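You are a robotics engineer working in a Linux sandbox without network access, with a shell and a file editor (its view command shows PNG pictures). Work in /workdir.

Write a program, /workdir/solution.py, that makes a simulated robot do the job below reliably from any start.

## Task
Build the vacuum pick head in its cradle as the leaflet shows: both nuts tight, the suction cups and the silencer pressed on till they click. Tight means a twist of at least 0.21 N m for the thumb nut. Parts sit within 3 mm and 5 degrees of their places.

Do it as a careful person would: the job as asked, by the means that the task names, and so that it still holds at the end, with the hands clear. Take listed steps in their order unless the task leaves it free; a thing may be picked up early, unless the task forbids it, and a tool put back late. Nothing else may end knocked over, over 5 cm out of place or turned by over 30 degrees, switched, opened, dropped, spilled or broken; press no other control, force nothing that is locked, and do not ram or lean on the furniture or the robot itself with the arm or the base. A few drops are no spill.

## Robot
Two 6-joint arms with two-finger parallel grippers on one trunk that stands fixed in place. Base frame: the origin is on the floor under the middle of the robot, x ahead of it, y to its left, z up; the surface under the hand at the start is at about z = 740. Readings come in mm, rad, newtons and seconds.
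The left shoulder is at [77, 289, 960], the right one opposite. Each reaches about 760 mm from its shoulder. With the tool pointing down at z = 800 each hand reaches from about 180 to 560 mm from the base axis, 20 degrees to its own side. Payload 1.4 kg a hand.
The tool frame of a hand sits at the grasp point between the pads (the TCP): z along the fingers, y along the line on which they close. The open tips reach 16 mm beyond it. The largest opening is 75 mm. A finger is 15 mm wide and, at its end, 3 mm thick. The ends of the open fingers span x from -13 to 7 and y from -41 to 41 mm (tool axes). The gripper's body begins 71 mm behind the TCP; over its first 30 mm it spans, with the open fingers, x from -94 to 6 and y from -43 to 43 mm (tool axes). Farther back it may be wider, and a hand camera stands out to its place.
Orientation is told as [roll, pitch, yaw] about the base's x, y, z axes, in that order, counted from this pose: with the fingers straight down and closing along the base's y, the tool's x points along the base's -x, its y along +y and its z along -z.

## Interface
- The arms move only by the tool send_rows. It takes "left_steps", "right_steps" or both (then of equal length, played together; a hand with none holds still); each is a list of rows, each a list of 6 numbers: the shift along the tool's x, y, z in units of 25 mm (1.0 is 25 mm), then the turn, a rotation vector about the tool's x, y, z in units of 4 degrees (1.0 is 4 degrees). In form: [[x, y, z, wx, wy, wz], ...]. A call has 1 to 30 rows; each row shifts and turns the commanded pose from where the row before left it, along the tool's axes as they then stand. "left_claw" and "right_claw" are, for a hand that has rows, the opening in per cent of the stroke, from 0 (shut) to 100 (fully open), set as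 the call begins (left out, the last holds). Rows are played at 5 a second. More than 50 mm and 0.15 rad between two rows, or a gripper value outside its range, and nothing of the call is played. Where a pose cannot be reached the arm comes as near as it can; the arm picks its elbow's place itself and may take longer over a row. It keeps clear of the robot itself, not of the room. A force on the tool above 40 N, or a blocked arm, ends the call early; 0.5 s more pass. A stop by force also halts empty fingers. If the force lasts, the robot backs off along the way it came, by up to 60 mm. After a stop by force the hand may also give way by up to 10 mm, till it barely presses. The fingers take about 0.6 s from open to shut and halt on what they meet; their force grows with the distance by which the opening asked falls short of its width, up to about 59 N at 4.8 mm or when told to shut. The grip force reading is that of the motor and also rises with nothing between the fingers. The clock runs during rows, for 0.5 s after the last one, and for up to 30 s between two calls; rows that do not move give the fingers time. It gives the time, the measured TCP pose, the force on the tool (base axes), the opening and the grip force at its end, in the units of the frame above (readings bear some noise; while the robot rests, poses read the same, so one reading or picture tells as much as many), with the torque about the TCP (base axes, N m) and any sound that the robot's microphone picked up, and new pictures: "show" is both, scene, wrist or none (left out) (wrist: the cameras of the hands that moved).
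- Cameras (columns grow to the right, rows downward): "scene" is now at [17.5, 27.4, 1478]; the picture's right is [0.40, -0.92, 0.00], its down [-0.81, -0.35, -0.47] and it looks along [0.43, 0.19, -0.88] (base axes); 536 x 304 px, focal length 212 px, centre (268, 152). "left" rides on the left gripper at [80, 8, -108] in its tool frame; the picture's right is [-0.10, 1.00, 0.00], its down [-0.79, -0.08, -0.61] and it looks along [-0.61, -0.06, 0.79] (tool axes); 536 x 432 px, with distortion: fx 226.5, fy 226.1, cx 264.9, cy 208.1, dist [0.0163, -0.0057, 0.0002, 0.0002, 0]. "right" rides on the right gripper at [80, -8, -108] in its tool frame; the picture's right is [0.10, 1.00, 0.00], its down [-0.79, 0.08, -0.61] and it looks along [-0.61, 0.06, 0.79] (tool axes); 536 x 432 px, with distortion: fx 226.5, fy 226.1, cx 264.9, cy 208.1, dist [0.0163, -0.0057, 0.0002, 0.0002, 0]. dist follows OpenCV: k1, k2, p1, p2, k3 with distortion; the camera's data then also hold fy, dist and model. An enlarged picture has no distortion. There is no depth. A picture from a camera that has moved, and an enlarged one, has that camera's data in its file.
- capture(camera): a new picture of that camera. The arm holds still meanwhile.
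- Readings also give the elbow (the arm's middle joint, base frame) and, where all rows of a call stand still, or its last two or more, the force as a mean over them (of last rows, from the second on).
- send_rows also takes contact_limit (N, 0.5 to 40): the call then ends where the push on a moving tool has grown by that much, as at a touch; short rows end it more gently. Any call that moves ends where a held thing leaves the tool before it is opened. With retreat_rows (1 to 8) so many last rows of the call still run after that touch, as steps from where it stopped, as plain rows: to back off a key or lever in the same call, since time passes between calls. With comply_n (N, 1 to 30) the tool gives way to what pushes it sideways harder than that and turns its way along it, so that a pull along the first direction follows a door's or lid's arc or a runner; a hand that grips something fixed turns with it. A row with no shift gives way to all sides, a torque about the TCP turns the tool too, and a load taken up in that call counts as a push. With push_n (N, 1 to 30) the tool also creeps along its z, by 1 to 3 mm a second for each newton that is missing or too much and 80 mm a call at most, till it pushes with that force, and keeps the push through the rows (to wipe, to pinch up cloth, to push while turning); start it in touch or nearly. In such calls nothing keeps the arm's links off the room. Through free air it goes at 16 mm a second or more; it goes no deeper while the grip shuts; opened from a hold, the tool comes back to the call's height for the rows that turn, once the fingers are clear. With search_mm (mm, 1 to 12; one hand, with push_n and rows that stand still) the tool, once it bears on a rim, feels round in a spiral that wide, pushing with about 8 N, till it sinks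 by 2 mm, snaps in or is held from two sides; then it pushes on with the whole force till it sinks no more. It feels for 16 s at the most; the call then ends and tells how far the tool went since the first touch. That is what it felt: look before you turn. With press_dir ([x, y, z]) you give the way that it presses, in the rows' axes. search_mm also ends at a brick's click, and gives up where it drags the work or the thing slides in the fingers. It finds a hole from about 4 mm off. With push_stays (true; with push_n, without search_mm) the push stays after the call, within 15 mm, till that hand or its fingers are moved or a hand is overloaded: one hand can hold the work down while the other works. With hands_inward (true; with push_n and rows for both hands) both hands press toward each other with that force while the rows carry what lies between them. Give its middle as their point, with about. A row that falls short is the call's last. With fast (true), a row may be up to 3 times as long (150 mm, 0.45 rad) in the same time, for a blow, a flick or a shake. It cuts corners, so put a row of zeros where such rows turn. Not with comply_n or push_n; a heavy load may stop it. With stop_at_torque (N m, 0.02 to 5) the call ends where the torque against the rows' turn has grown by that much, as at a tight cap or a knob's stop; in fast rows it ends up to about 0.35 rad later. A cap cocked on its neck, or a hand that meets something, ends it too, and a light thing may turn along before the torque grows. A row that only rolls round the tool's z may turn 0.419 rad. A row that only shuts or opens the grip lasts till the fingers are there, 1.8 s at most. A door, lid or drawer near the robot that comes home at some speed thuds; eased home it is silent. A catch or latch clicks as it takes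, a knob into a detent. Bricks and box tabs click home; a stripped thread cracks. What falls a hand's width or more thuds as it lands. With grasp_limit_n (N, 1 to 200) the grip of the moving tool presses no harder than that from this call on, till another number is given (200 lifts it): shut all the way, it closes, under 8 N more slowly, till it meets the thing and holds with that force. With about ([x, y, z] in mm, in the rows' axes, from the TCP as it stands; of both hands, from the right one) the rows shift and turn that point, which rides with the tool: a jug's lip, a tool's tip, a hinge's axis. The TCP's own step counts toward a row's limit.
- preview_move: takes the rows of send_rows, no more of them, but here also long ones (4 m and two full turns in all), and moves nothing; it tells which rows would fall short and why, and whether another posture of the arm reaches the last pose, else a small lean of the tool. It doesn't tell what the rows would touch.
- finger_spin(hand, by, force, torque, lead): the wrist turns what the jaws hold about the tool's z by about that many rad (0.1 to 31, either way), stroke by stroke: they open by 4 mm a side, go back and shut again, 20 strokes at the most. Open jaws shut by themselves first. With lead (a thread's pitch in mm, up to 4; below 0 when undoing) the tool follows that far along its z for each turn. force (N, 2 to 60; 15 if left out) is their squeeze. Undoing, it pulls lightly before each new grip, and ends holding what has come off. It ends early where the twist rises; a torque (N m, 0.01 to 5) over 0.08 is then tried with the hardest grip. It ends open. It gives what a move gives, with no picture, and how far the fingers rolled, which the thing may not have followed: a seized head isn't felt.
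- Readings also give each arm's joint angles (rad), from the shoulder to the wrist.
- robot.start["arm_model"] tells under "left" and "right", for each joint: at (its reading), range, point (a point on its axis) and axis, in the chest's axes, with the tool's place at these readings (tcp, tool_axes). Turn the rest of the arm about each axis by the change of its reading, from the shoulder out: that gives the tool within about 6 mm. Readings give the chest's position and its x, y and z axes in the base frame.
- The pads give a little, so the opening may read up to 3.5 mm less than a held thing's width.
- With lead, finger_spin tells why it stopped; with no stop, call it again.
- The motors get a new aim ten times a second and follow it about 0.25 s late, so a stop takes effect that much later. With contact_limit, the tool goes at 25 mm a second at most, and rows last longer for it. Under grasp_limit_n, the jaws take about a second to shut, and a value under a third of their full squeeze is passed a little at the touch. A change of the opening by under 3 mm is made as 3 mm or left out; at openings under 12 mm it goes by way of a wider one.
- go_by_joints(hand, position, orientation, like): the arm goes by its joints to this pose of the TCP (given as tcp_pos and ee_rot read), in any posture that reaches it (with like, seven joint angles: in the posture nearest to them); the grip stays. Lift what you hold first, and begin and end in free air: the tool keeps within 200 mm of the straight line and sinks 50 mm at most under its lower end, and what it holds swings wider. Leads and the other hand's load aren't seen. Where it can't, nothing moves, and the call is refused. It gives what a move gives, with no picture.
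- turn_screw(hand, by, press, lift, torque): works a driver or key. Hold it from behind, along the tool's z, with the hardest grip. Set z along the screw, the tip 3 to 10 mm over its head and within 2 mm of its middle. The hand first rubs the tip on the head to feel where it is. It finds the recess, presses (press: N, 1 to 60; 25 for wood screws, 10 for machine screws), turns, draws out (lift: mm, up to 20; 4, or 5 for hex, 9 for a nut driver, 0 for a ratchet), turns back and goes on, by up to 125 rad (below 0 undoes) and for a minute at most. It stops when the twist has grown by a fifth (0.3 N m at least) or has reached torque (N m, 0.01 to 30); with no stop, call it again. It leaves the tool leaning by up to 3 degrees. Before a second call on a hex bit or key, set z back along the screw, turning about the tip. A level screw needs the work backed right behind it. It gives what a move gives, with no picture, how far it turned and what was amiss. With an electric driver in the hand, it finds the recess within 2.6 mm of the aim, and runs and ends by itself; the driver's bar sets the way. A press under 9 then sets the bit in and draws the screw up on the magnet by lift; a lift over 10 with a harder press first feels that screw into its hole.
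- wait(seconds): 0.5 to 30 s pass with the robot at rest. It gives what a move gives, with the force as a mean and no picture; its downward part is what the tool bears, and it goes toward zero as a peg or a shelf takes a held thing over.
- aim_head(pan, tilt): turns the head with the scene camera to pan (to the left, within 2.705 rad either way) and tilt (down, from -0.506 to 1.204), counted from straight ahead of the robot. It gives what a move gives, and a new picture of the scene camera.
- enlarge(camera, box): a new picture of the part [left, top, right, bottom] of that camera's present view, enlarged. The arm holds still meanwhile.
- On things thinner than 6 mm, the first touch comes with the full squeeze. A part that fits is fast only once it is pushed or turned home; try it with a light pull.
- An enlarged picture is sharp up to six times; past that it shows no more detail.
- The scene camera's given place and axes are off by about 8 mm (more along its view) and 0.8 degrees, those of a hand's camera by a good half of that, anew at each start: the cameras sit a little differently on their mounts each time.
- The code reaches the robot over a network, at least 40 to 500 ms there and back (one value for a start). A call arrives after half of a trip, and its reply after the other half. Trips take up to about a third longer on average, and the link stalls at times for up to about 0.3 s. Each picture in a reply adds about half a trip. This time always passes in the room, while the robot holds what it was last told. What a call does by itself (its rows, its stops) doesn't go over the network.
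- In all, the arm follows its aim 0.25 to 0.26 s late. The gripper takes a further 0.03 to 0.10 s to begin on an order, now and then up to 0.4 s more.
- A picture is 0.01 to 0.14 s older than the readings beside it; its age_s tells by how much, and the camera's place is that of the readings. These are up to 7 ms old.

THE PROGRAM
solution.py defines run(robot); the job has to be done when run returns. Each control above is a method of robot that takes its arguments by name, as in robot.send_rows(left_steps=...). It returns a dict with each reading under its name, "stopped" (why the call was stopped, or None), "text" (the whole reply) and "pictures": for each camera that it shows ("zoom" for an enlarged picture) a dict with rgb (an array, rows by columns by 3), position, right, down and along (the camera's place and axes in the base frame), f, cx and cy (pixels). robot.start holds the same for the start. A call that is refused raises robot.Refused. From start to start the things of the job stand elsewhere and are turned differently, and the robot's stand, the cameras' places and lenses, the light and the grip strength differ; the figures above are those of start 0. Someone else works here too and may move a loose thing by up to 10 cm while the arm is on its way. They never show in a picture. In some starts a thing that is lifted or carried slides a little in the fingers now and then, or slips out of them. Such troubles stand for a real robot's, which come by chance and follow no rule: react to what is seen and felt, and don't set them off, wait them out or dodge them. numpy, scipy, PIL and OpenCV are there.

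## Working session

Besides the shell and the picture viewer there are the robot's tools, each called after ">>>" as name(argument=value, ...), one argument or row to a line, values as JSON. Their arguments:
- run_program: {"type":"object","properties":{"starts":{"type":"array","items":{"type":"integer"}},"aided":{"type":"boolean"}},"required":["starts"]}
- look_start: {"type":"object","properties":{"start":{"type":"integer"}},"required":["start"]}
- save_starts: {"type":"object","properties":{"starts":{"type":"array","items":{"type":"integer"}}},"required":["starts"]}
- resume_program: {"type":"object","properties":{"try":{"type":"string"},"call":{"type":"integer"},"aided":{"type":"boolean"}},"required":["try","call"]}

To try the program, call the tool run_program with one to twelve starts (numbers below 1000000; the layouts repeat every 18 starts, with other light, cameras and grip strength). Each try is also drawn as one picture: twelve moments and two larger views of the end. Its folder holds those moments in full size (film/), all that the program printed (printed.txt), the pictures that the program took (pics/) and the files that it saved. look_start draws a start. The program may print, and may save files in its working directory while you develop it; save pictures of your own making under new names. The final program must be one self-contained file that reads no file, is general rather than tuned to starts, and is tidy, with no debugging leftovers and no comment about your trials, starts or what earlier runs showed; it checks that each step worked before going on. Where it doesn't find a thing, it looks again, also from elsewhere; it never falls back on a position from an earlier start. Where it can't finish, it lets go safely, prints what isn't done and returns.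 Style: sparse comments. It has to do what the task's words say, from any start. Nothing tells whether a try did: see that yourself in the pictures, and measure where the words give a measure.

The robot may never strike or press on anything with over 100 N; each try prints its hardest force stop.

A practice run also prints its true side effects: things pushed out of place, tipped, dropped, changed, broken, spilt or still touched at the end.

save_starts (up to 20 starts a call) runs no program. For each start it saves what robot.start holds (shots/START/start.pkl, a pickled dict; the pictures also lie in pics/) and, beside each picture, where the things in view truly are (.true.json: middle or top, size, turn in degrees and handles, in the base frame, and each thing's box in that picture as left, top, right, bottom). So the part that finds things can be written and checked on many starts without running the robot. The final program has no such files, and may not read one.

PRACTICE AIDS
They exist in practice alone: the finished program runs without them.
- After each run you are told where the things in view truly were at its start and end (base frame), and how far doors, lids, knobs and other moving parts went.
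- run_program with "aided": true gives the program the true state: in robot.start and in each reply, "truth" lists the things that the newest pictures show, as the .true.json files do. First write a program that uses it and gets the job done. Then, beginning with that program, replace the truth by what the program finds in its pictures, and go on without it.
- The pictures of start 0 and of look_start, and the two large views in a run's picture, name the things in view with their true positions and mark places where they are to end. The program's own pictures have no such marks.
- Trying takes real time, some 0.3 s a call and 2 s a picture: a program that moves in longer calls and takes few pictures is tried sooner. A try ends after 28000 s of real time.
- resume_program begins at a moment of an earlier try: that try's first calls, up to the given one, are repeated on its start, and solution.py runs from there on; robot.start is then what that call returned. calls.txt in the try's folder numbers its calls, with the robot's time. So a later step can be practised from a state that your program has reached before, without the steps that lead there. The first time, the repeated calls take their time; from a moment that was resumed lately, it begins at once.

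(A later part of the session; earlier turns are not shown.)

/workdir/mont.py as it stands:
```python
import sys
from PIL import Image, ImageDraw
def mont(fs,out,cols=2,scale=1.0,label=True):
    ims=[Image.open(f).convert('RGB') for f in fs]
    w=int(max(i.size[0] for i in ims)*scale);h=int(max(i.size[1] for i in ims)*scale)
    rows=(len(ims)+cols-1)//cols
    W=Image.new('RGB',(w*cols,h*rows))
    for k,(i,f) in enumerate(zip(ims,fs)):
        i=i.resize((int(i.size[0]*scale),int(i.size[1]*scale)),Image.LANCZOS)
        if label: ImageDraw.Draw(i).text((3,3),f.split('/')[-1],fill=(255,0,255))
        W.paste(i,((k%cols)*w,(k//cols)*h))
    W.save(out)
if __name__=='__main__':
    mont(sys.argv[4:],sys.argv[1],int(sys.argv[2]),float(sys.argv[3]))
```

View /workdir/tmp/a.png

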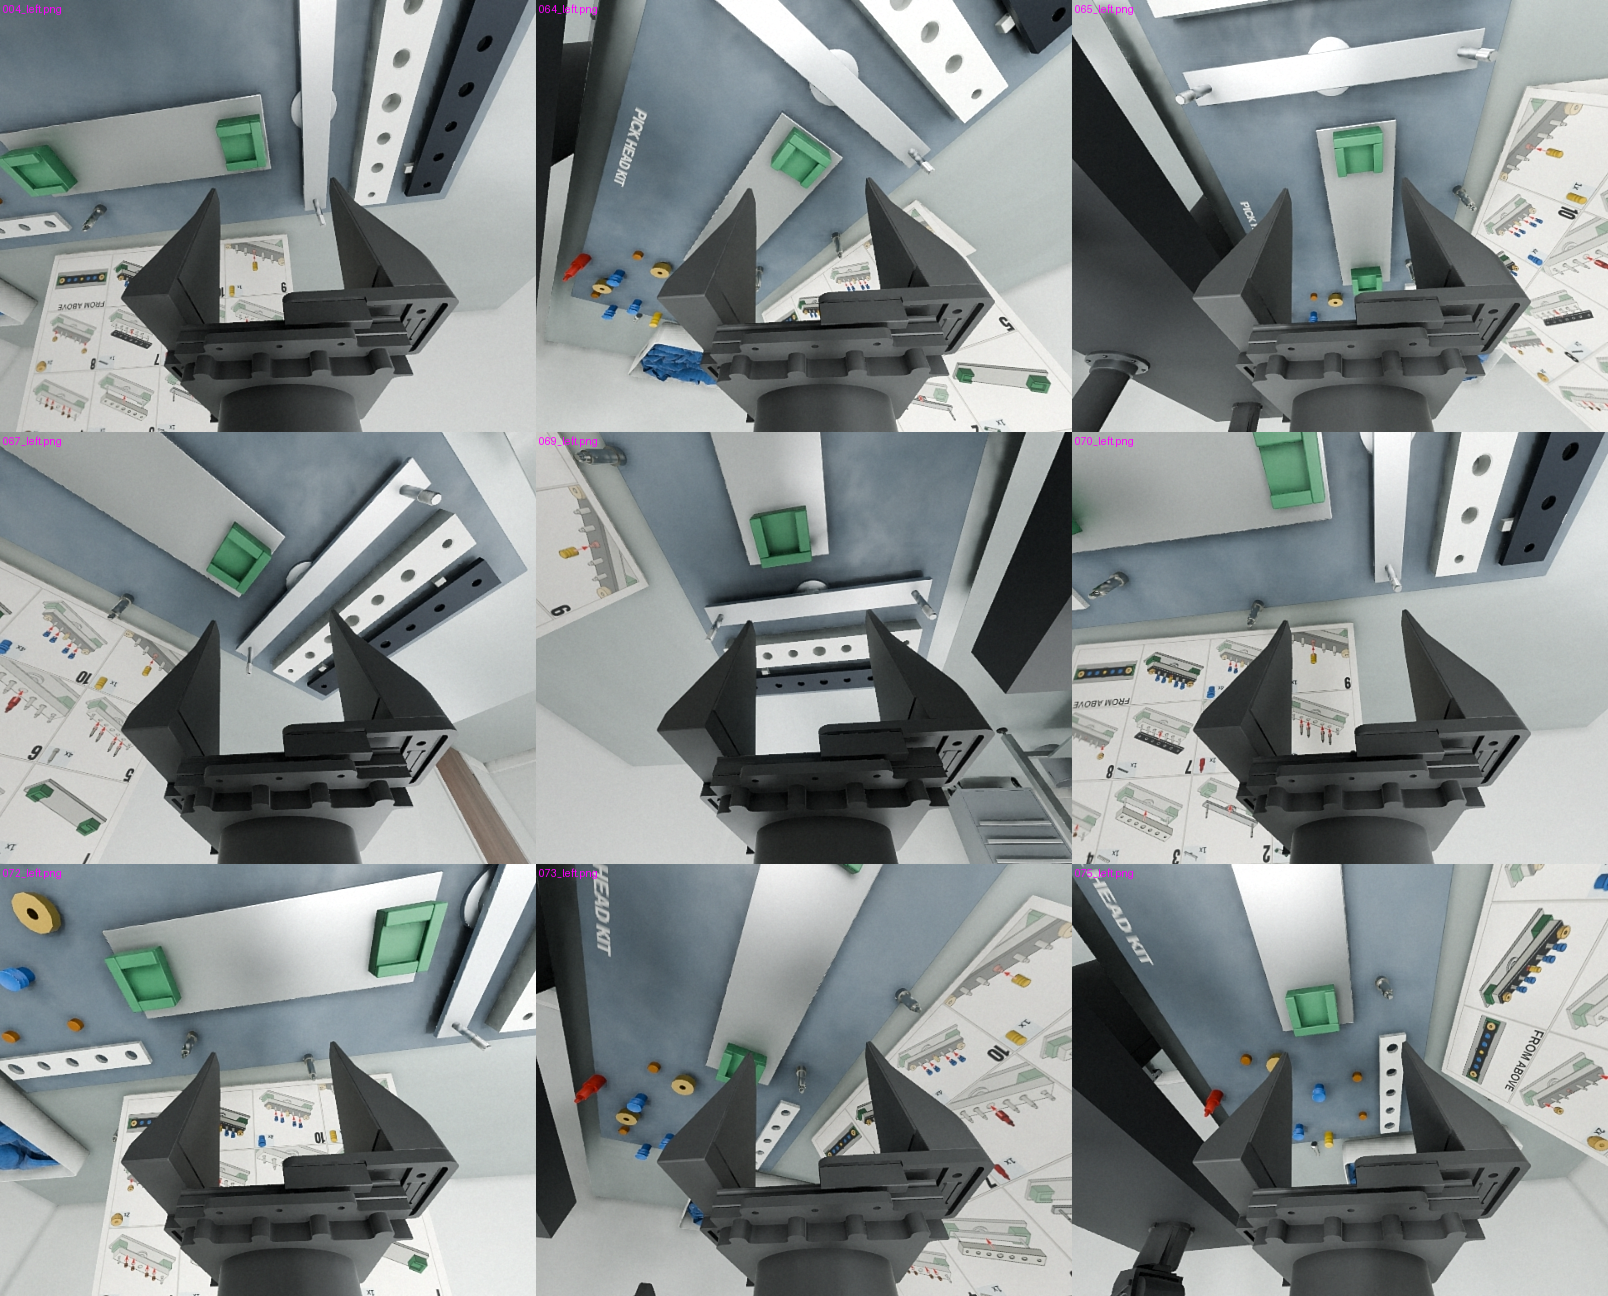

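```bash
cd /workdir; cat > kin.py <<'E'
import numpy as np
from scipy.spatial.transform import Rotation as Rot
R0=np.diag([-1.,1,-1])
J6=[0,1,3,4,5,6]
def rpy(r): return Rot.from_euler('xyz',r).as_matrix()@R0
def rotv(w):
    w=np.asarray(w,float); a=np.sqrt(w@w)
    if a<1e-12: return np.eye(3)
    x,y,z=w/a; K=np.array([[0,-z,y],[z,0,-x],[-y,x,0]])
    return np.eye(3)+np.sin(a)*K+(1-np.cos(a))*K@K
def logr(R): return Rot.from_matrix(R).as_rotvec()
class Kin:
    def __init__(s,start,side):
        m=start['arm_model'][side]
        C=np.array(start['chest position']); A=np.eye(3)
        C=np.array([0,0,960.])
        s.q0=np.array(m['at'])[J6]; s.lim=np.array(m['range'])[J6]
        s.pt=np.array(m['point'])[J6]+C; ax=np.array(m['axis'])[J6]; s.ax=ax/np.linalg.norm(ax,axis=1)[:,None]
        s.tcp=np.array(m['tcp'])+C; s.R=Rot.from_matrix(np.array(m['tool_axes']).T).as_matrix()
    def fk(s,q,jac=False):
        R=np.eye(3);t=np.zeros(3);P=[];W=[]
        for i in range(6):
            P.append(R@s.pt[i]+t);W.append(R@s.ax[i])
            Ri=rotv(s.ax[i]*(q[i]-s.q0[i]))
            t=t+R@(s.pt[i]-Ri@s.pt[i]);R=R@Ri
        p=R@s.tcp+t
        if not jac: return p,R@s.R
        P=np.array(P);W=np.array(W)
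        return p,R@s.R,np.vstack([np.cross(W,p-P).T,W.T]),P
    def ik(s,p,R,q,w=200.):
        q=np.array(q,float)
        for it in range(30):
            pc,Rc,J,_=s.fk(q,True)
            e=np.r_[p-pc,w*logr(R@Rc.T)];J[3:]*=w
            if np.abs(e).max()<1e-3: break
            dq=np.linalg.solve(J.T@J+1.0*np.eye(6),J.T@e)
            q+=dq*min(1,0.4/np.abs(dq).max())
        return q
E
python3 - <<'E'
import pickle,numpy as np
from kin import *
np.set_printoptions(suppress=True,linewidth=200)
L=pickle.load(open('runs/004_start17/log.pkl','rb'))
s=pickle.load(open('shots/17/start.pkl','rb'))
k=Kin(s,'left')
print(s['left_tcp_pos'],L[0]['r']['left_tcp_pos'])
p,R,J,P=k.fk(np.array([0,0,np.pi/2,np.pi/2,np.pi/2,0]),True); print(P.round(1),p.round(1),R.round(3),J[3:].T.round(3))
qp=None
for i,e in enumerate(L):
    r=e['r'];q=np.array(r['left_joint angles'])[J6]
    qc=k.ik(*e['cmd'],q); qm=k.ik(np.array(r['left_tcp_pos']),rpy(r['left_ee_rot']),q)
    if qp is None: qp=qm
    if i<24 or i>38: print(i,'fkerr',(k.fk(q)[0]-r['left_tcp_pos']).round(1),'lag',((qc-qm)*1000).round(1),'moved',((qm-qp)*1000).round(0));qp=qm
E
```

```text
[285.0, 428.7, 999.0] [285.0, 428.7, 999.0]
[[  60.   300.   919.1]
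 [  80.   300.   960. ]
 [  80.   300.  1224. ]
 [ 325.   300.  1284. ]
 [ 364.5  300.  1210. ]
 [ 325.   300.  1174.7]] [ 281.   300.1 1043.7] [[-1. -0. -0.]
 [-0.  1.  0.]
 [ 0.  0. -1.]] [[ 0.  0. -1.]
 [-0.  1.  0.]
 [-0.  1.  0.]
 [-0.  1. -0.]
 [ 1.  0. -0.]
 [ 0. -0.  1.]]
0 fkerr [-0.1  0.  -0. ] lag [0. 0. 0. 0. 0. 0.] moved [0. 0. 0. 0. 0. 0.]
1 fkerr [-0.1  0.  -0. ] lag [0. 0. 0. 0. 0. 0.] moved [0. 0. 0. 0. 0. 0.]
2 fkerr [-0.1  0.  -0. ] lag [0. 0. 0. 0. 0. 0.] moved [0. 0. 0. 0. 0. 0.]
3 fkerr [-0.5  0.1 -0.3] lag [ 0.2  3.6  9.4 -6.  -7.   2.2] moved [ 439.  177.  171. -352.   -7.  430.]
4 fkerr [-0.4 -0.2 -0.3] lag [ 0.8  4.   8.9 -5.9 -5.   2.8] moved [-1. -0.  0. -0. -2. -1.]
5 fkerr [-0.4 -0.2 -0.2] lag [ 0.8  3.9  8.6 -5.5 -5.   2.8] moved [-0.  0.  0. -0. -0.  0.]
6 fkerr [-0.3 -0.2 -0.2] lag [ 0.8  4.2  8.1 -5.4 -5.   2.8] moved [-0. -0.  0. -0. -0. -0.]
7 fkerr [-0.3 -0.2 -0.1] lag [ 0.8  7.8  3.1 -3.9 -5.   2.8] moved [-0.  0.  0. -0. -0.  0.]
8 fkerr [-0.2 -0.1  0.1] lag [ 0.2  4.8 -0.5 -4.3 -5.   2.2] moved [ 1.  7. -1.  2.  0.  1.]
9 fkerr [-0.2 -0.1  0.1] lag [ 0.2  8.4 -5.2 -3.2 -5.   2.2] moved [0. 0. 0. 0. 0. 0.]
10 fkerr [ 0.2 -0.1  0.4] lag [ 0.2  6.4 -8.9 -2.5 -5.   2.2] moved [ 0.  6. -1.  0.  0.  0.]
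11 fkerr [-0.  -0.2  0.2] lag [  3.6   9.  -10.   -0.   -4.    1.6] moved [-3.  1. -4. -1. -1.  1.]
12 fkerr [-0.   0.3  0.1] lag [  1.    9.9 -13.7   0.7  -4.    1. ] moved [ 3.  3. -1.  0.  0.  1.]
13 fkerr [-0.1  0.3  0.1] lag [  1.   13.2 -18.    1.8  -4.    1. ] moved [ 0.  0. -0.  0. -0.  0.]
14 fkerr [-0.4  0.2 -0.3] lag [  1.3  11.9 -13.3   1.4  -4.    1.3] moved [ -0.   5. -10.   2.  -0.  -0.]
15 fkerr [-0.4  0.2 -0.3] lag [ 1.3  8.3 -8.5  0.2 -4.   1.3] moved [0. 0. 0. 0. 0. 0.]
16 fkerr [-0.  -0.1 -0.4] lag [ 0.6  4.3 -3.2 -1.1 -3.   2.6] moved [ 1.  0. -0.  0. -1. -1.]
17 fkerr [-0.  -0.4 -0.4] lag [ 1.8  0.6  1.6 -2.3 -3.   1.8] moved [-1.  0. -0.  0.  0.  1.]
18 fkerr [ 0.   0.2 -0.3] lag [ 1.8 -2.7  5.7 -2.9 -3.   1.8] moved [-0. -0.  1. -0. -0. -0.]
19 fkerr [-0.2 -0.3 -0.4] lag [ 1.5 -7.  10.  -5.1 -3.   1.5] moved [0. 1. 0. 1. 0. 0.]
20 fkerr [0.  0.1 0.2] lag [  2.1 -10.3  14.   -5.7  -3.    2.1] moved [-1. -0.  1. -0.  0. -1.]
21 fkerr [-0.3  0.3 -0.1] lag [  1.  -12.1   8.   -4.9  -4.    1. ] moved [ 1. -2. 11. -2.  1.  1.]
22 fkerr [ 0.2 -0.1  0.2] lag [  3.4 -14.    6.5  -4.5  -4.    1.4] moved [-2. -2.  6. -1.  0. -0.]
23 fkerr [-0.3 -0.  -0.3] lag [  0.1 -13.5   6.3  -4.8  -4.   -1.9] moved [ 0. -0.  0.  0. -0.  0.]
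39 fkerr [ 0.2 -0.   0.1] lag [  7.4 -12.9   2.2  -1.2  -3.1  12.4] moved [ -4.  -2.   1.   0.  -1. -11.]
40 fkerr [ 0.3 -0.  -0. ] lag [  7.4 -13.5  -0.7   2.3  -3.1  12.4] moved [-0. -0.  0.  0.  0. -0.]
41 fkerr [-0.3  0.1  0.2] lag [  7.1 -15.1  -2.4   3.5  -3.2  12.1] moved [ 0.  1. -1.  3.  0.  0.]
42 fkerr [-0.4  0.1  0.2] lag [  7.1 -16.5  -4.6   7.2  -3.2  12.1] moved [ 0.  0. -0.  0. -0.  0.]
43 fkerr [-0.2  0.2 -0. ] lag [  6.  -16.6  -7.7   5.3  -4.2  11. ] moved [ 1. -1.  0.  6.  1.  1.]
44 fkerr [-0.   0.  -0.1] lag [  6.6 -16.   -8.    5.1  -4.2  11.6] moved [-1. -2. -2.  4.  0. -1.]
45 fkerr [-0.2  0.1 -0. ] lag [  6.3 -14.6 -10.3   5.9  -4.2  11.3] moved [ 0. -2. -1.  3. -0.  0.]
46 fkerr [0.  0.1 0.4] lag [  6.3 -17.2  -6.1   4.3  -4.2  11.3] moved [ 0.  2. -7.  5.  0.  0.]
47 fkerr [0.3 0.3 0.3] lag [  6.  -15.   -4.3   2.4  -4.2  11. ] moved [ 0. -1.  1. -2. -0.  0.]
48 fkerr [0.1 0.3 0.3] lag [  6.  -14.8  -0.5  -1.7  -4.2  11. ] moved [ 0.  1. -1.  0. -0.  0.]
49 fkerr [0.1 0.3 0.3] lag [  6.  -12.8   1.2  -4.4  -4.2  11. ] moved [-0. -1.  1. -1. -0. -0.]
50 fkerr [-0.1  0.5  0.4] lag [  5.9 -11.6   3.4  -5.7  -3.1  10.9] moved [ 0. -0.  1. -2. -1.  0.]
51 fkerr [-0.3 -0.3  0. ] lag [  6.  -11.    7.4  -7.3  -4.1  11. ] moved [-0.  1. -1. -2.  1. -0.]
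52 fkerr [-0.2 -0.   0.2] lag [  5.1 -10.6  10.1  -8.4  -4.1  10.1] moved [ 1.  1.  0. -3. -0.  1.]
53 fkerr [0.1 0.4 0.2] lag [ 6.2 -8.5  7.4 -5.8 -3.1 11.2] moved [-1. -1.  5. -6. -1. -1.]
54 fkerr [ 0.1 -0.1 -0.1] lag [ 5.6 -7.2  8.  -7.8 -3.1 10.6] moved [ 1. -0.  2. -2. -0.  1.]
55 fkerr [-0.2 -0.   0. ] lag [ 4.1 -9.9  2.5 -1.1 -0.6 -6.9] moved [  99.  -40.   60.  -19.   -2. -685.]
56 fkerr [-0.1 -0.1 -0.3] lag [ -0.8 -11.5   3.4  -2.3  -1.3 -15.8] moved [  57. -103.  125.  -20.    1. -709.]
57 fkerr [-0.1  0.2  0.2] lag [ -7.6 -15.8   9.5  -4.8  -2.4   7.4] moved [-241.  109. -132.   24.    1. 2099.]
58 fkerr [0.1 0.2 0.6] lag [ -5.9 -13.    7.4  -8.2  -2.2   6.1] moved [ -54. -107.  128.  -18.   -0.  719.]
59 fkerr [-0.   0.1  0.2] lag [  5.   12.7 -14.1   6.4  -2.   -9. ] moved [  140.   509.  -734.   206.    -0. -1404.]
60 fkerr [ 0.1 -0.3  0.1] lag [ -1.  -13.1   6.4  -7.2   3.2   2. ] moved [378. -66. 128. -43.  -5. 361.]
61 fkerr [ 0.2 -0.1  0.1] lag [  4.2 -15.8   6.   -4.4   4.6  -7.8] moved [  97.  -11.   21.  -10.   -1. -888.]
62 fkerr [ 0.1  0.2 -0.2] lag [  0.3  20.9 -20.9   8.2   4.8  -9.7] moved [ 242.  140. -263.  100.   -0. -330.]
63 fkerr [-0.   0.1 -0. ] lag [ 0.2 -8.9  8.4 -9.7  1.1 12.2] moved [ -96. -468.  716. -229.    4.  452.]
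64 fkerr [0.3 0.1 0.3] lag [-7.4  6.  -2.1  1.5 -5.4  7.6] moved [-982.  319. -465.  131.    7.   15.]
```

```bash
cd /workdir; cat > base0.py <<'E'
import json, pickle, time
np.set_printoptions(suppress=True,linewidth=200)
LOG=[]
class Arm:
    def __init__(s,robot,side):
        s.robot=robot;s.side=side;s.k=Kin(robot.start,side) if 'arm_model' in robot.start else None
        s.read(robot.start); s.cp,s.cR=s.p.copy(),s.R.copy()
    def read(s,r):
        s.p=np.array(r[s.side+'_tcp_pos']);s.R=rpy(r[s.side+'_ee_rot']);s.q=s.k.ik(s.p,s.R,np.array(r[s.side+'_joint angles'])[J6]);s.F=np.array(r[s.side+'_force']);s.gap=r[s.side+'_finger_gap']
    def rows(s,poses):
        out=[]
        for p,R in poses:
            out.append([float(x) for x in np.r_[s.cR.T@(p-s.cp)/25,np.degrees(logr(s.cR.T@R))/4]]); s.cp,s.cR=np.array(p,float),R
        return out
    def line(s,p,R,step=35,n=None):
        p=np.array(p,float);d=p-s.cp;w=logr(R@s.cR.T)
        if n is None:n=int(max(1,np.ceil(np.linalg.norm(d)/step),np.ceil(np.linalg.norm(w)/0.14)))
        return [(s.cp+d*(i+1)/n,rotv(w*(i+1)/n)@s.cR) for i in range(n)]
    def send(s,poses,claw=None,show='none',**k):
        if claw is not None:k[s.side+'_claw']=claw
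        while poses:
            r=s.robot.send_rows(**{s.side+'_steps':s.rows(poses[:30])},show=show if len(poses)<=30 else 'none',**k);poses=poses[30:]
        s.read(r);LOG.append({'side':s.side,'cmd':(s.cp,s.cR),'r':r})
        if r['stopped']:print('STOPPED',r['stopped'])
        return r
    def go(s,p,R,**k): return s.send(s.line(p,R),**k)
    def zoom(s,pic,P,half,tag=''):
        d=np.array(P)-pic['position'];z=d@pic['along'];u=pic['cx']+pic['f']*(d@pic['right'])/z;v=pic['cy']+pic['f']*(d@pic['down'])/z
        h=max(36,half*pic['f']/z)
        return s.box([u-h*1.24,v-h,u+h*1.24,v+h],tag)
    def box(s,b,tag=''):
        try:r=s.robot.enlarge(camera=s.side,box=[int(x) for x in b])
        except s.robot.Refused as e: print('refused',b,e);return
        LOG.append({'side':s.side,'zoom':r,'tag':tag,'box':b,'pose':(s.p,s.R),'gap':s.gap});return r
E
cat > exp.py <<'E'
def friction(robot):
    A=[Arm(robot,'left'),Arm(robot,'right')]
    rng=np.random.default_rng(0)
    D=np.array([8,16,16,9,7,14])*1e-3
    schemes={'none':[0],'d8':list(np.linspace(2,0.6,8)*(-1.)**np.arange(8))+[0],'d8b':list(np.linspace(3,0.8,8)*(-1.)**np.arange(8))+[0],
      'd4':[2,-1.6,1.3,-1,0],'s5':list(np.repeat(np.linspace(1.5,0.6,5)*(-1.)**np.arange(5),2))+[0],'c4':[1.2,-1.2,1.2,-1.2,0]}
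    for C in ([330,280,950],[470,230,900]):
        for a,sg in zip(A,(1,-1)): a.go(np.array(C)*[1,sg,1],rpy([0,0,0]))
        for name,sc in schemes.items():
            for i in range(5):
                kw={};T=[]
                for a,sg in zip(A,(1,-1)):
                    p=np.array(C)*[1,sg,1]+rng.uniform(-1,1,3)*15 if i%2==0 else a.cp+rng.uniform(-2,2,3)
                    R=rpy([0,0,0]);q=a.k.ik(p,R,a.q);T.append((p,q))
                    kw[a.side+'_steps']=a.rows((a.line(p,R,n=2) if i%2==0 else [])+[a.k.fk(q+D*c) for c in sc])
                r=robot.send_rows(**kw)
                o=''
                for a,(p,q) in zip(A,T):
                    a.read(r);o+=' | %s %s %s'%((a.p-p).round(1),((q-a.q)*1e3).round(0),a.F)
                print(name,i,o)
def pictures(robot):
    L,R=Arm(robot,'left'),Arm(robot,'right')
    def view(a,P,yaw,pitch,dist,half,tag,**k):
        Rm=rpy([0,pitch,yaw]); ray=np.array([-0.45,0,0.89]); cam=np.array([80,0,-108.])
        p=np.array(P)-Rm@(cam+ray*dist)
        r=a.go(p,Rm,show='wrist',**k);print(tag,p.round(),(a.p-p).round(1))
        if half:a.zoom(r['pictures'][a.side],P,half,tag)
        return r['pictures'][a.side]
    for a in (L,R):
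        for c in (100,50,20,0):
            a.send([(a.cp,a.cR)]*2,claw=c,show='wrist')
            a.box([190,140,340,260] if c>60 else [220,160,310,232],'fingers')
        a.send([(a.cp,a.cR)],claw=100)
    pic=view(L,[400,505,763],0,0,230,70,'plate')
    view(L,[285,355,795],0,-0.3,230,50,'stud')
    view(L,[400,355,760],-1.2,-0.3,260,50,'boss')
    view(L,[521,432,770],0,0,230,70,'manifold')
    view(L,[420,270,770],0,0,220,60,'pocket')
    view(L,[420,270,770],1.2,0,220,60,'pocket')
    view(L,[532,199,770],-0.2,-0.5,215,45,'stem')
    L.go([300,350,950],rpy([0,0,0]),show='wrist')
    view(R,[327,-289,749],0,0.2,200,45,'cart')
    view(R,[459,-103,758],0.5,-0.5,205,35,'cup')
    view(R,[369,-92,751],0.5,-0.5,215,30,'filter')
    view(R,[305,-135,758],0.5,-0.4,215,40,'sil')
    view(R,[280,-240,755],0.2,-0.4,215,40,'nut')
    view(R,[445,-195,755],0.2,-0.8,215,40,'nut')
    pickle.dump(LOG,open('log.pkl','wb'))
def run(robot):
    t0=time.time()
    if abs(robot.start['right_tcp_pos'][0]-348.6)<1: friction(robot)
    else: pictures(robot)
    print('real',t0,time.time());print(' '*3000)
E
cat kin.py base0.py exp.py > solution.py
```

```text
(no output)
```

>>> run_program(
  starts=[17,12],
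  aided=true,
)

```text
start 17: the program crashed; ended at 8 s after 8 calls; force stops 0; side effects: none; picture: runs/005_start17/film.png
truly, at the start (base frame, mm): build cradle middle [370.0, 150.0, 764.0], turned -90.0 degrees; carrier bar middle [350.0, 355.0, 782.0], turned 0.0 degrees; vacuum manifold middle [350.0, 430.0, 758.0], turned 0.0 degrees; clamp plate middle [350.0, 505.0, 759.0], turned 0.0 degrees; bronze filter middle [413.0, -94.0, 751.0], turned 152.0 degrees; cup stem middle [605.0, -141.0, 764.0], turned -121.0 degrees; bronze filter middle [262.0, -38.0, 751.0], turned -166.0 degrees; cup stem middle [507.0, 189.0, 770.0], turned -18.0 degrees; bronze filter middle [226.0, -207.0, 751.0], turned -76.0 degrees; cup stem middle [450.0, 41.0, 770.0], turned 21.0 degrees; bronze filter middle [417.0, -186.0, 751.0], turned 94.0 degrees; cup stem middle [316.0, -284.0, 746.0], turned 179.0 degrees; venturi cartridge middle [192.0, -97.0, 769.0], turned -87.0 degrees; suction cup middle [352.0, -110.0, 758.0], turned -163.0 degrees; suction cup middle [248.0, -112.0, 758.0], turned 156.0 degrees; suction cup middle [263.0, -251.0, 758.0], turned -171.0 degrees
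truly, at the end (base frame, mm): build cradle middle [370.0, 150.0, 764.0], turned -90.0 degrees; carrier bar middle [350.0, 355.0, 782.0], turned 0.0 degrees; vacuum manifold middle [350.0, 430.0, 758.0], turned 0.0 degrees; clamp plate middle [350.0, 505.0, 759.0], turned 0.0 degrees; bronze filter middle [413.0, -94.0, 751.0], turned 152.0 degrees; bronze filter middle [262.0, -38.0, 751.0], turned -166.0 degrees; cup stem middle [507.0, 189.0, 770.0], turned -18.0 degrees; bronze filter middle [226.0, -207.0, 751.0], turned -76.0 degrees; cup stem middle [450.0, 41.0, 770.0], turned 21.0 degrees; bronze filter middle [417.0, -186.0, 751.0], turned 94.0 degrees; cup stem middle [316.0, -284.0, 746.0], turned 179.0 degrees; venturi cartridge middle [192.0, -97.0, 769.0], turned -87.0 degrees; suction cup middle [352.0, -110.0, 758.0], turned -163.0 degrees; suction cup middle [248.0, -112.0, 758.0], turned 156.0 degrees; suction cup middle [263.0, -251.0, 758.0], turned -171.0 degrees; suction cup middle [299.0, -201.0, 758.0], turned -90.0 degrees
none 0  | [1.3 1.8 5.2] [  4.   5.  16. -14.  -3.   8.] [ 0.1 -0.8  0.5] | [ 3.4 -4.1 -0.8] [  9.  -6.   5.   7. -10.  12.] [ 3.6 -0.6  0.6]
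none 1  | [0.9 0.9 4.9] [  1.   6.  13. -13.  -3.   5.] [0.3 0.2 2.2] | [ 1.3 -2.7  0.8] [ 3.  0.  4.  0. -9.  9.] [0.8 0.  0. ]
none 2  | [-0.8  2.   0.5] [ 4.  5. -4. -0. -2.  8.] [-3.   0.1 -2.4] | [-0.5 -3.2  4.6] [  4.  12.   6. -10. -10.   9.] [-0.2 -1.1  1.3]
none 3  | [0.1 1.3 2.1] [ 2.  2.  7. -7. -2.  6.] [-0.5  0.2  1.5] | [-0.8 -3.2  2.8] [ 4.  8.  3. -8. -9.  9.] [3.2 0.4 2.6]
none 4  | [ 1.6 -1.5 -4.1] [ -5. -17.   2.   5.  -2.  -9.] [ 1.8 -1.3  0.3] | [-1.6 -0.7  0.9] [ -3.  15. -13.   7. -10.  -3.] [-4.4  0.  -0.9]
Traceback (most recent call last):
  File "solution.py", line 123, in run
    if abs(robot.start['right_tcp_pos'][0]-348.6)<1: friction(robot)
                                                     ~~~~~~~~^^^^^^^
  File "solution.py", line 88, in friction
    r=robot.send_rows(**kw)
Refused: row 4 steps farther than a row can; nothing moved

start 12: the program ran to its end; ended at 52 s after 45 calls; force stops 0; side effects: none; picture: runs/005_start12/film.png
truly, at the start (base frame, mm): build cradle middle [420.0, 150.0, 764.0], turned -90.0 degrees; carrier bar middle [400.0, 355.0, 782.0], turned 0.0 degrees; vacuum manifold middle [521.0, 432.0, 758.0], turned -6.0 degrees; clamp plate middle [400.0, 505.0, 759.0], turned 0.0 degrees; bronze filter middle [314.0, -33.0, 751.0], turned 159.0 degrees; cup stem middle [597.0, -125.0, 764.0], turned 161.0 degrees; bronze filter middle [369.0, -92.0, 751.0], turned -118.0 degrees; cup stem middle [538.0, 6.0, 770.0], turned 139.0 degrees; bronze filter middle [319.0, -195.0, 751.0], turned 149.0 degrees; cup stem middle [532.0, 199.0, 770.0], turned 18.0 degrees; bronze filter middle [323.0, -81.0, 751.0], turned -168.0 degrees; cup stem middle [239.0, -17.0, 770.0], turned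 16.0 degrees; venturi cartridge middle [327.0, -289.0, 749.0], turned 0.0 degrees; suction cup middle [459.0, -103.0, 758.0], turned 22.0 degrees; suction cup middle [286.0, -74.0, 758.0], turned 112.0 degrees; suction cup middle [470.0, -48.0, 758.0], turned 101.0 degrees
truly, at the end (base frame, mm): build cradle middle [420.0, 150.0, 764.0], turned -90.0 degrees; carrier bar middle [400.0, 355.0, 782.0], turned 0.0 degrees; vacuum manifold middle [521.0, 432.0, 758.0], turned -6.0 degrees; clamp plate middle [400.0, 505.0, 759.0], turned 0.0 degrees; bronze filter middle [314.0, -33.0, 751.0], turned 159.0 degrees; cup stem middle [597.0, -125.0, 764.0], turned 161.0 degrees; bronze filter middle [369.0, -92.0, 751.0], turned -118.0 degrees; cup stem middle [538.0, 6.0, 770.0], turned 139.0 degrees; bronze filter middle [319.0, -195.0, 751.0], turned 149.0 degrees; cup stem middle [532.0, 199.0, 770.0], turned 18.0 degrees; bronze filter middle [323.0, -81.0, 751.0], turned -168.0 degrees; cup stem middle [239.0, -17.0, 770.0], turned 16.0 degrees; venturi cartridge middle [277.0, -316.0, 749.0], turned 139.0 degrees; suction cup middle [459.0, -103.0, 758.0], turned 22.0 degrees; suction cup middle [286.0, -74.0, 758.0], turned 112.0 degrees; suction cup middle [470.0, -48.0, 758.0], turned 101.0 degrees
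```

```bash
cd /workdir; ls runs; cat runs/00[56]*/printed.txt | sed 's/  */ /g'
```

```text
002_start1
003_start12
004_start17
005_start12
005_start17
plate [376. 505. 860.] [-3.1 -2.4 2.1]
stud [234. 355. 880.] [3.3 2.8 3.2]
boss [374. 422. 867.] [-2.5 0.3 0.3]
manifold [498. 432. 867.] [0.2 1.3 3. ]
pocket [401. 270. 858.] [-0.7 -1. -3.5]
pocket [413. 252. 858.] [-0.6 -2. -3.3]
stem [478. 210. 835.] [-0.3 3.1 -3. ]
cart [ 331. -289. 820.] [2.4 2.2 3.7]
cup [ 418. -125. 817.] [-1.3 -0.8 -2.3]
filter [ 321. -118. 816.] [-0.4 0.3 -2.5]
sil [ 263. -158. 828.] [ 4.1 1.7 -0. ]
nut [ 233. -250. 825.] [ 6.3 10.7 1.7]
nut [ 375. -209. 801.] [-93. -15.9 13.2]
real 1798070130.445016 1798070198.0045812
 
none 0 | [1.3 1.8 5.2] [ 4. 5. 16. -14. -3. 8.] [ 0.1 -0.8 0.5] | [ 3.4 -4.1 -0.8] [ 9. -6. 5. 7. -10. 12.] [ 3.6 -0.6 0.6]
none 1 | [0.9 0.9 4.9] [ 1. 6. 13. -13. -3. 5.] [0.3 0.2 2.2] | [ 1.3 -2.7 0.8] [ 3. 0. 4. 0. -9. 9.] [0.8 0. 0. ]
none 2 | [-0.8 2. 0.5] [ 4. 5. -4. -0. -2. 8.] [-3. 0.1 -2.4] | [-0.5 -3.2 4.6] [ 4. 12. 6. -10. -10. 9.] [-0.2 -1.1 1.3]
none 3 | [0.1 1.3 2.1] [ 2. 2. 7. -7. -2. 6.] [-0.5 0.2 1.5] | [-0.8 -3.2 2.8] [ 4. 8. 3. -8. -9. 9.] [3.2 0.4 2.6]
none 4 | [ 1.6 -1.5 -4.1] [ -5. -17. 2. 5. -2. -9.] [ 1.8 -1.3 0.3] | [-1.6 -0.7 0.9] [ -3. 15. -13. 7. -10. -3.] [-4.4 0. -0.9]
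Traceback (most recent call last):
 File "solution.py", line 123, in run
 if abs(robot.start['right_tcp_pos'][0]-348.6)<1: friction(robot)
 ~~~~~~~~^^^^^^^
 File "solution.py", line 88, in friction
 r=robot.send_rows(**kw)
Refused: row 4 steps farther than a row can; nothing moved
```

```bash
cd /workdir; ls runs/005_start12/pics | grep png | tr '\n' ' '; python3 mont.py tmp/a.png 3 1.0 $(ls runs/005_start12/pics/*zoom.png | sed -n '9,21p');  python3 mont.py tmp/b.png 4 0.75 $(ls runs/005_start12/pics/*zoom.png | sed -n '1,8p')
```

```text
000_left.png 000_right.png 000_scene.png 001_left.png 002_zoom.png 003_left.png 004_zoom.png 005_left.png 006_zoom.png 008_left.png 009_zoom.png 011_right.png 012_zoom.png 013_right.png 015_zoom.png 016_right.png 017_zoom.png 018_right.png 019_zoom.png 022_left.png 023_zoom.png 024_left.png 025_zoom.png 026_left.png 028_zoom.png 029_left.png 030_zoom.png 031_left.png 033_zoom.png 034_left.png 035_zoom.png 036_left.png 038_zoom.png 039_left.png 040_right.png 041_zoom.png 043_right.png 044_zoom.png 045_right.png 046_zoom.png 047_right.png 049_zoom.png 050_right.png 051_zoom.png 052_right.png 053_zoom.png 
```

View /workdir/tmp/a.png

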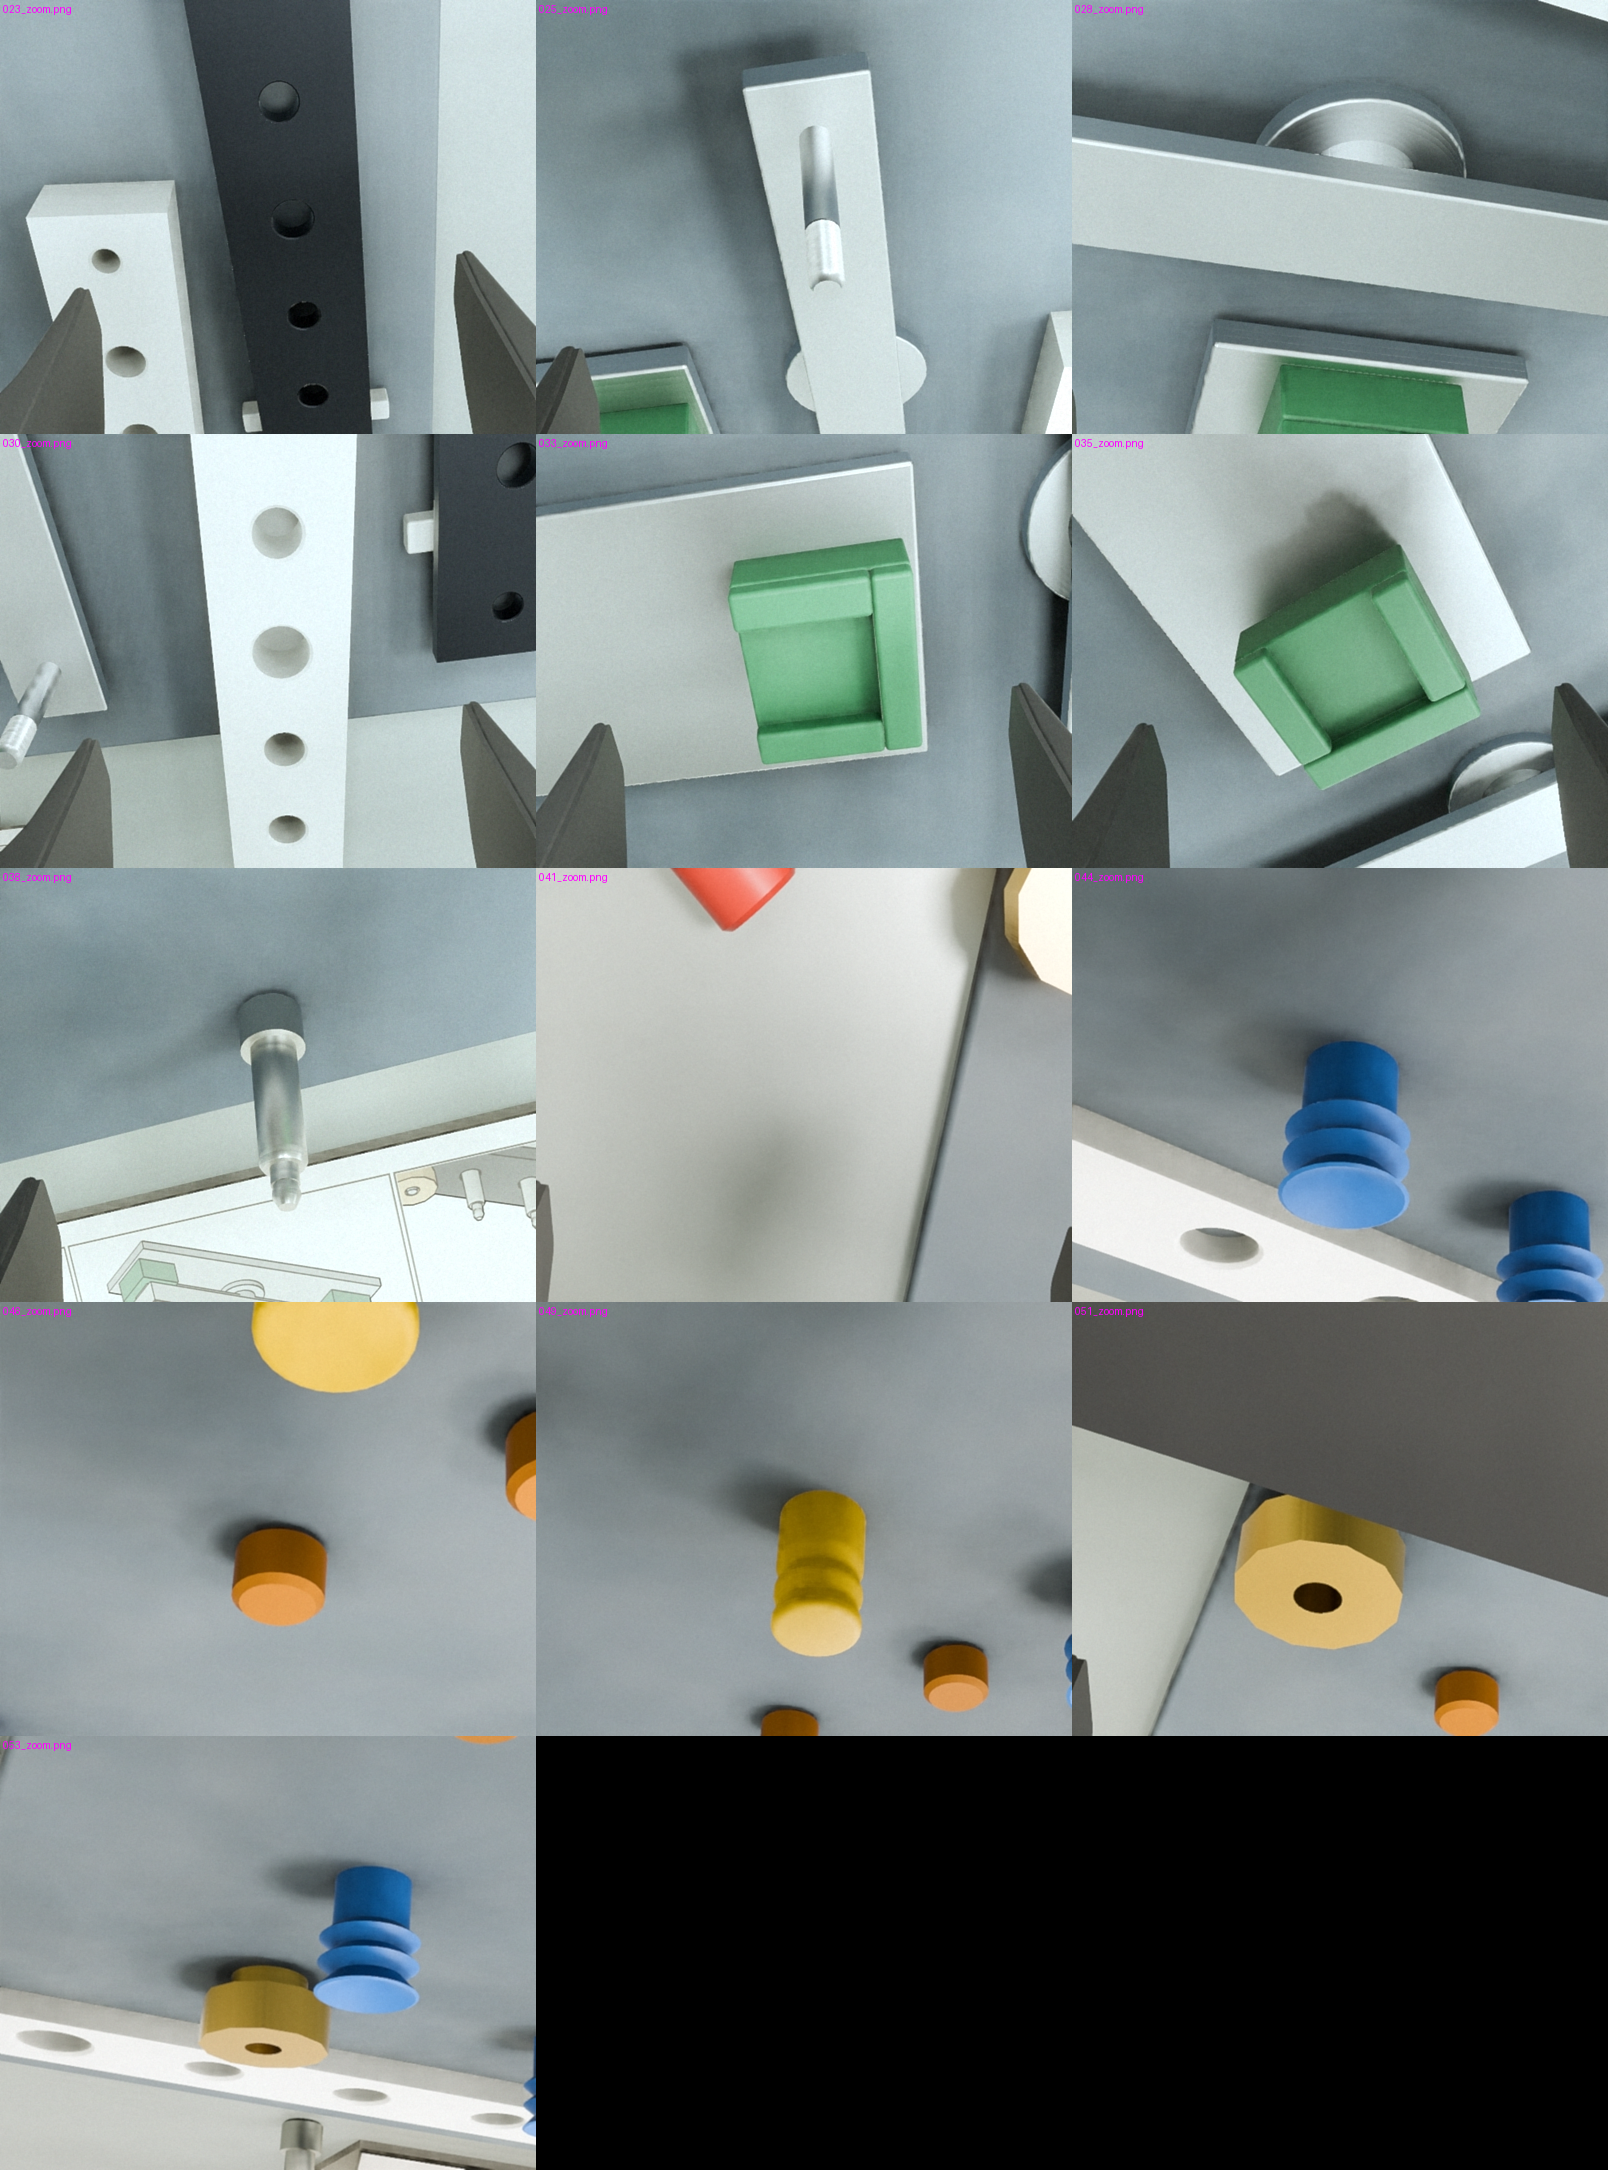

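View /workdir/tmp/b.png

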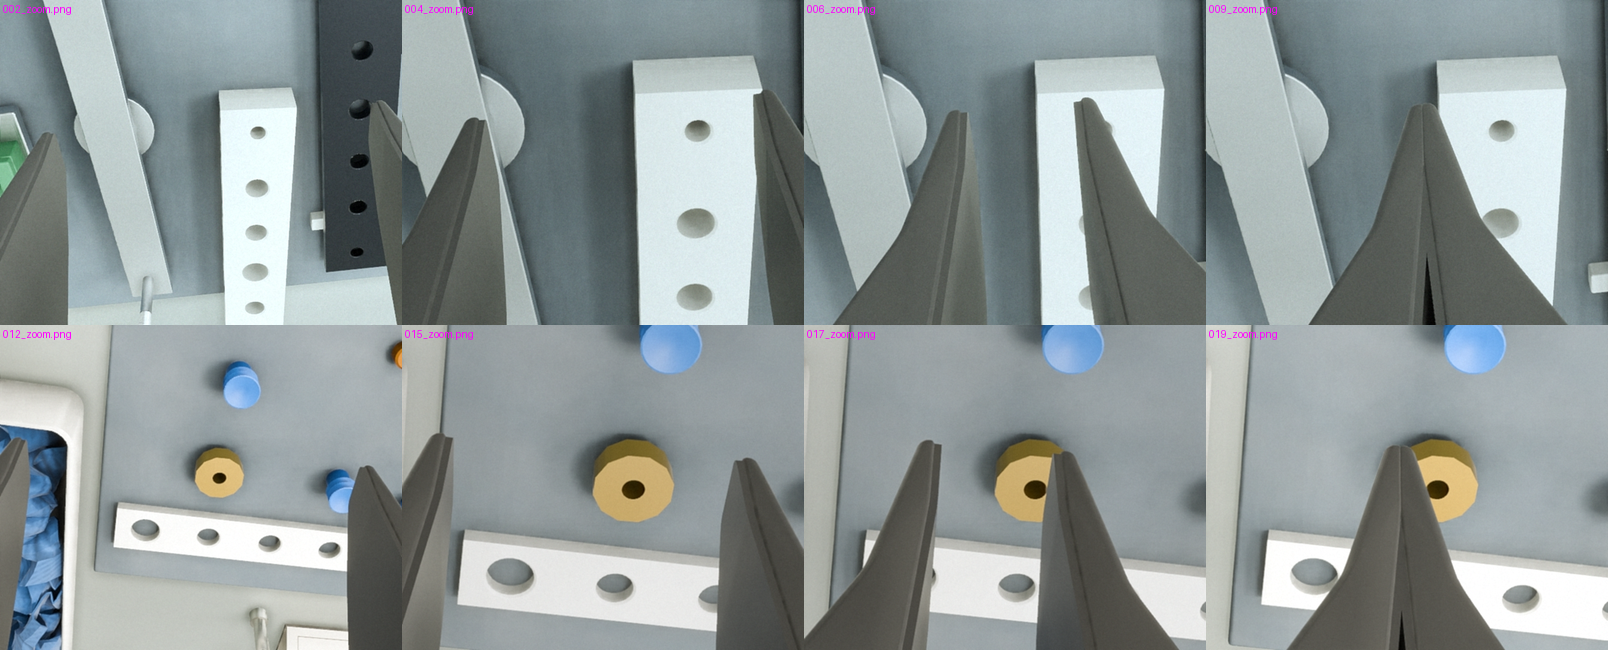

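```bash
cd /workdir; python3 - <<'E'
import pickle
L=pickle.load(open('runs/005_start12/log.pkl','rb'))
for e in L:
    if 'r' in e:
        r=e['r'];print(r['t'],e['side'],r['right_tcp_pos'],r[e['side']+'_finger_gap'],r[e['side']+'_grip_force'],[(t['centre'],t['yaw']) for t in r.get('truth',[]) if 'vent' in t['name']])
E
python3 - <<'E'
s=open('/workdir/exp.py').read()
s=s.replace("D=np.array([8,16,16,9,7,14])*1e-3","D=np.array([8,16,-16,-9,7,14])*1e-3")
s=s.replace("if abs(robot.start['right_tcp_pos'][0]-348.6)<1: friction(robot)\n    else: pictures(robot)","friction(robot)")
s=s.replace("for C in ([330,280,950],[470,230,900]):","for C in ([[330,280,950]] if abs(robot.start['right_tcp_pos'][0]-348.6)<1 else [[470,230,930]]):")
open('/workdir/exp.py','w').write(s)
E
cat kin.py base0.py exp.py > solution.py
```

```text
1.1 left [328.8, -219.3, 968.1] 75.0 0.1 [([327.0, -289.0, 749.0], 0.0)]
2.9 left [328.8, -219.3, 968.1] 38.1 0.0 [([327.0, -289.0, 749.0], 0.0)]
4.8 left [328.8, -219.3, 968.0] 14.9 0.1 [([327.0, -289.0, 749.0], 0.0)]
6.6 left [328.8, -219.3, 968.0] 0.0 43.3 [([327.0, -289.0, 749.0], 0.0)]
8.5 left [328.7, -219.3, 968.0] 74.7 0.0 [([327.0, -289.0, 749.0], 0.0)]
9.6 right [328.7, -219.3, 968.0] 75.0 0.0 [([327.0, -289.0, 749.0], 0.0)]
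11.4 right [328.8, -219.3, 968.0] 38.1 0.1 [([327.0, -289.0, 749.0], 0.0)]
13.4 right [328.8, -219.4, 968.0] 14.9 0.1 [([327.0, -289.0, 749.0], 0.0)]
15.2 right [328.8, -219.4, 968.0] 0.0 42.8 [([327.0, -289.0, 749.0], 0.0)]
17.1 right [328.8, -219.4, 968.0] 75.0 0.0 [([327.0, -289.0, 749.0], 0.0)]
18.8 left [328.8, -219.4, 968.0] 74.7 0.1 [([327.0, -289.0, 749.0], 0.0)]
21.4 left [328.8, -219.4, 968.0] 74.7 0.0 [([327.0, -289.0, 749.0], 0.0)]
24.4 left [328.8, -219.4, 968.0] 74.7 0.1 [([327.0, -289.0, 749.0], 0.0)]
27.6 left [328.8, -219.4, 968.0] 74.7 0.0 [([327.0, -289.0, 749.0], 0.0)]
30.1 left [328.8, -219.4, 968.0] 74.7 0.0 [([327.0, -289.0, 749.0], 0.0)]
33.1 left [328.8, -219.4, 968.0] 74.7 0.1 [([327.0, -289.0, 749.0], 0.0)]
36.6 left [328.8, -219.4, 968.0] 74.7 0.0 [([327.0, -289.0, 749.0], 0.0)]
39.4 left [328.8, -219.4, 968.0] 74.7 0.1 [([327.0, -289.0, 749.0], 0.0)]
41.2 right [333.5, -286.8, 823.3] 75.0 0.1 [([327.0, -289.0, 749.0], 0.0)]
43.9 right [416.9, -126.1, 815.2] 75.0 0.0 [([277.0, -316.0, 749.0], 139.0)]
45.8 right [320.6, -117.9, 813.6] 75.0 0.1 [([277.0, -316.0, 749.0], 139.0)]
47.6 right [267.1, -156.3, 828.2] 75.0 0.1 [([277.0, -316.0, 749.0], 139.0)]
49.5 right [239.4, -238.8, 826.9] 75.0 0.1 [([277.0, -316.0, 749.0], 139.0)]
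51.1 right [282.0, -225.1, 814.3] 75.0 0.0 [([277.0, -316.0, 749.0], 139.0)]
```

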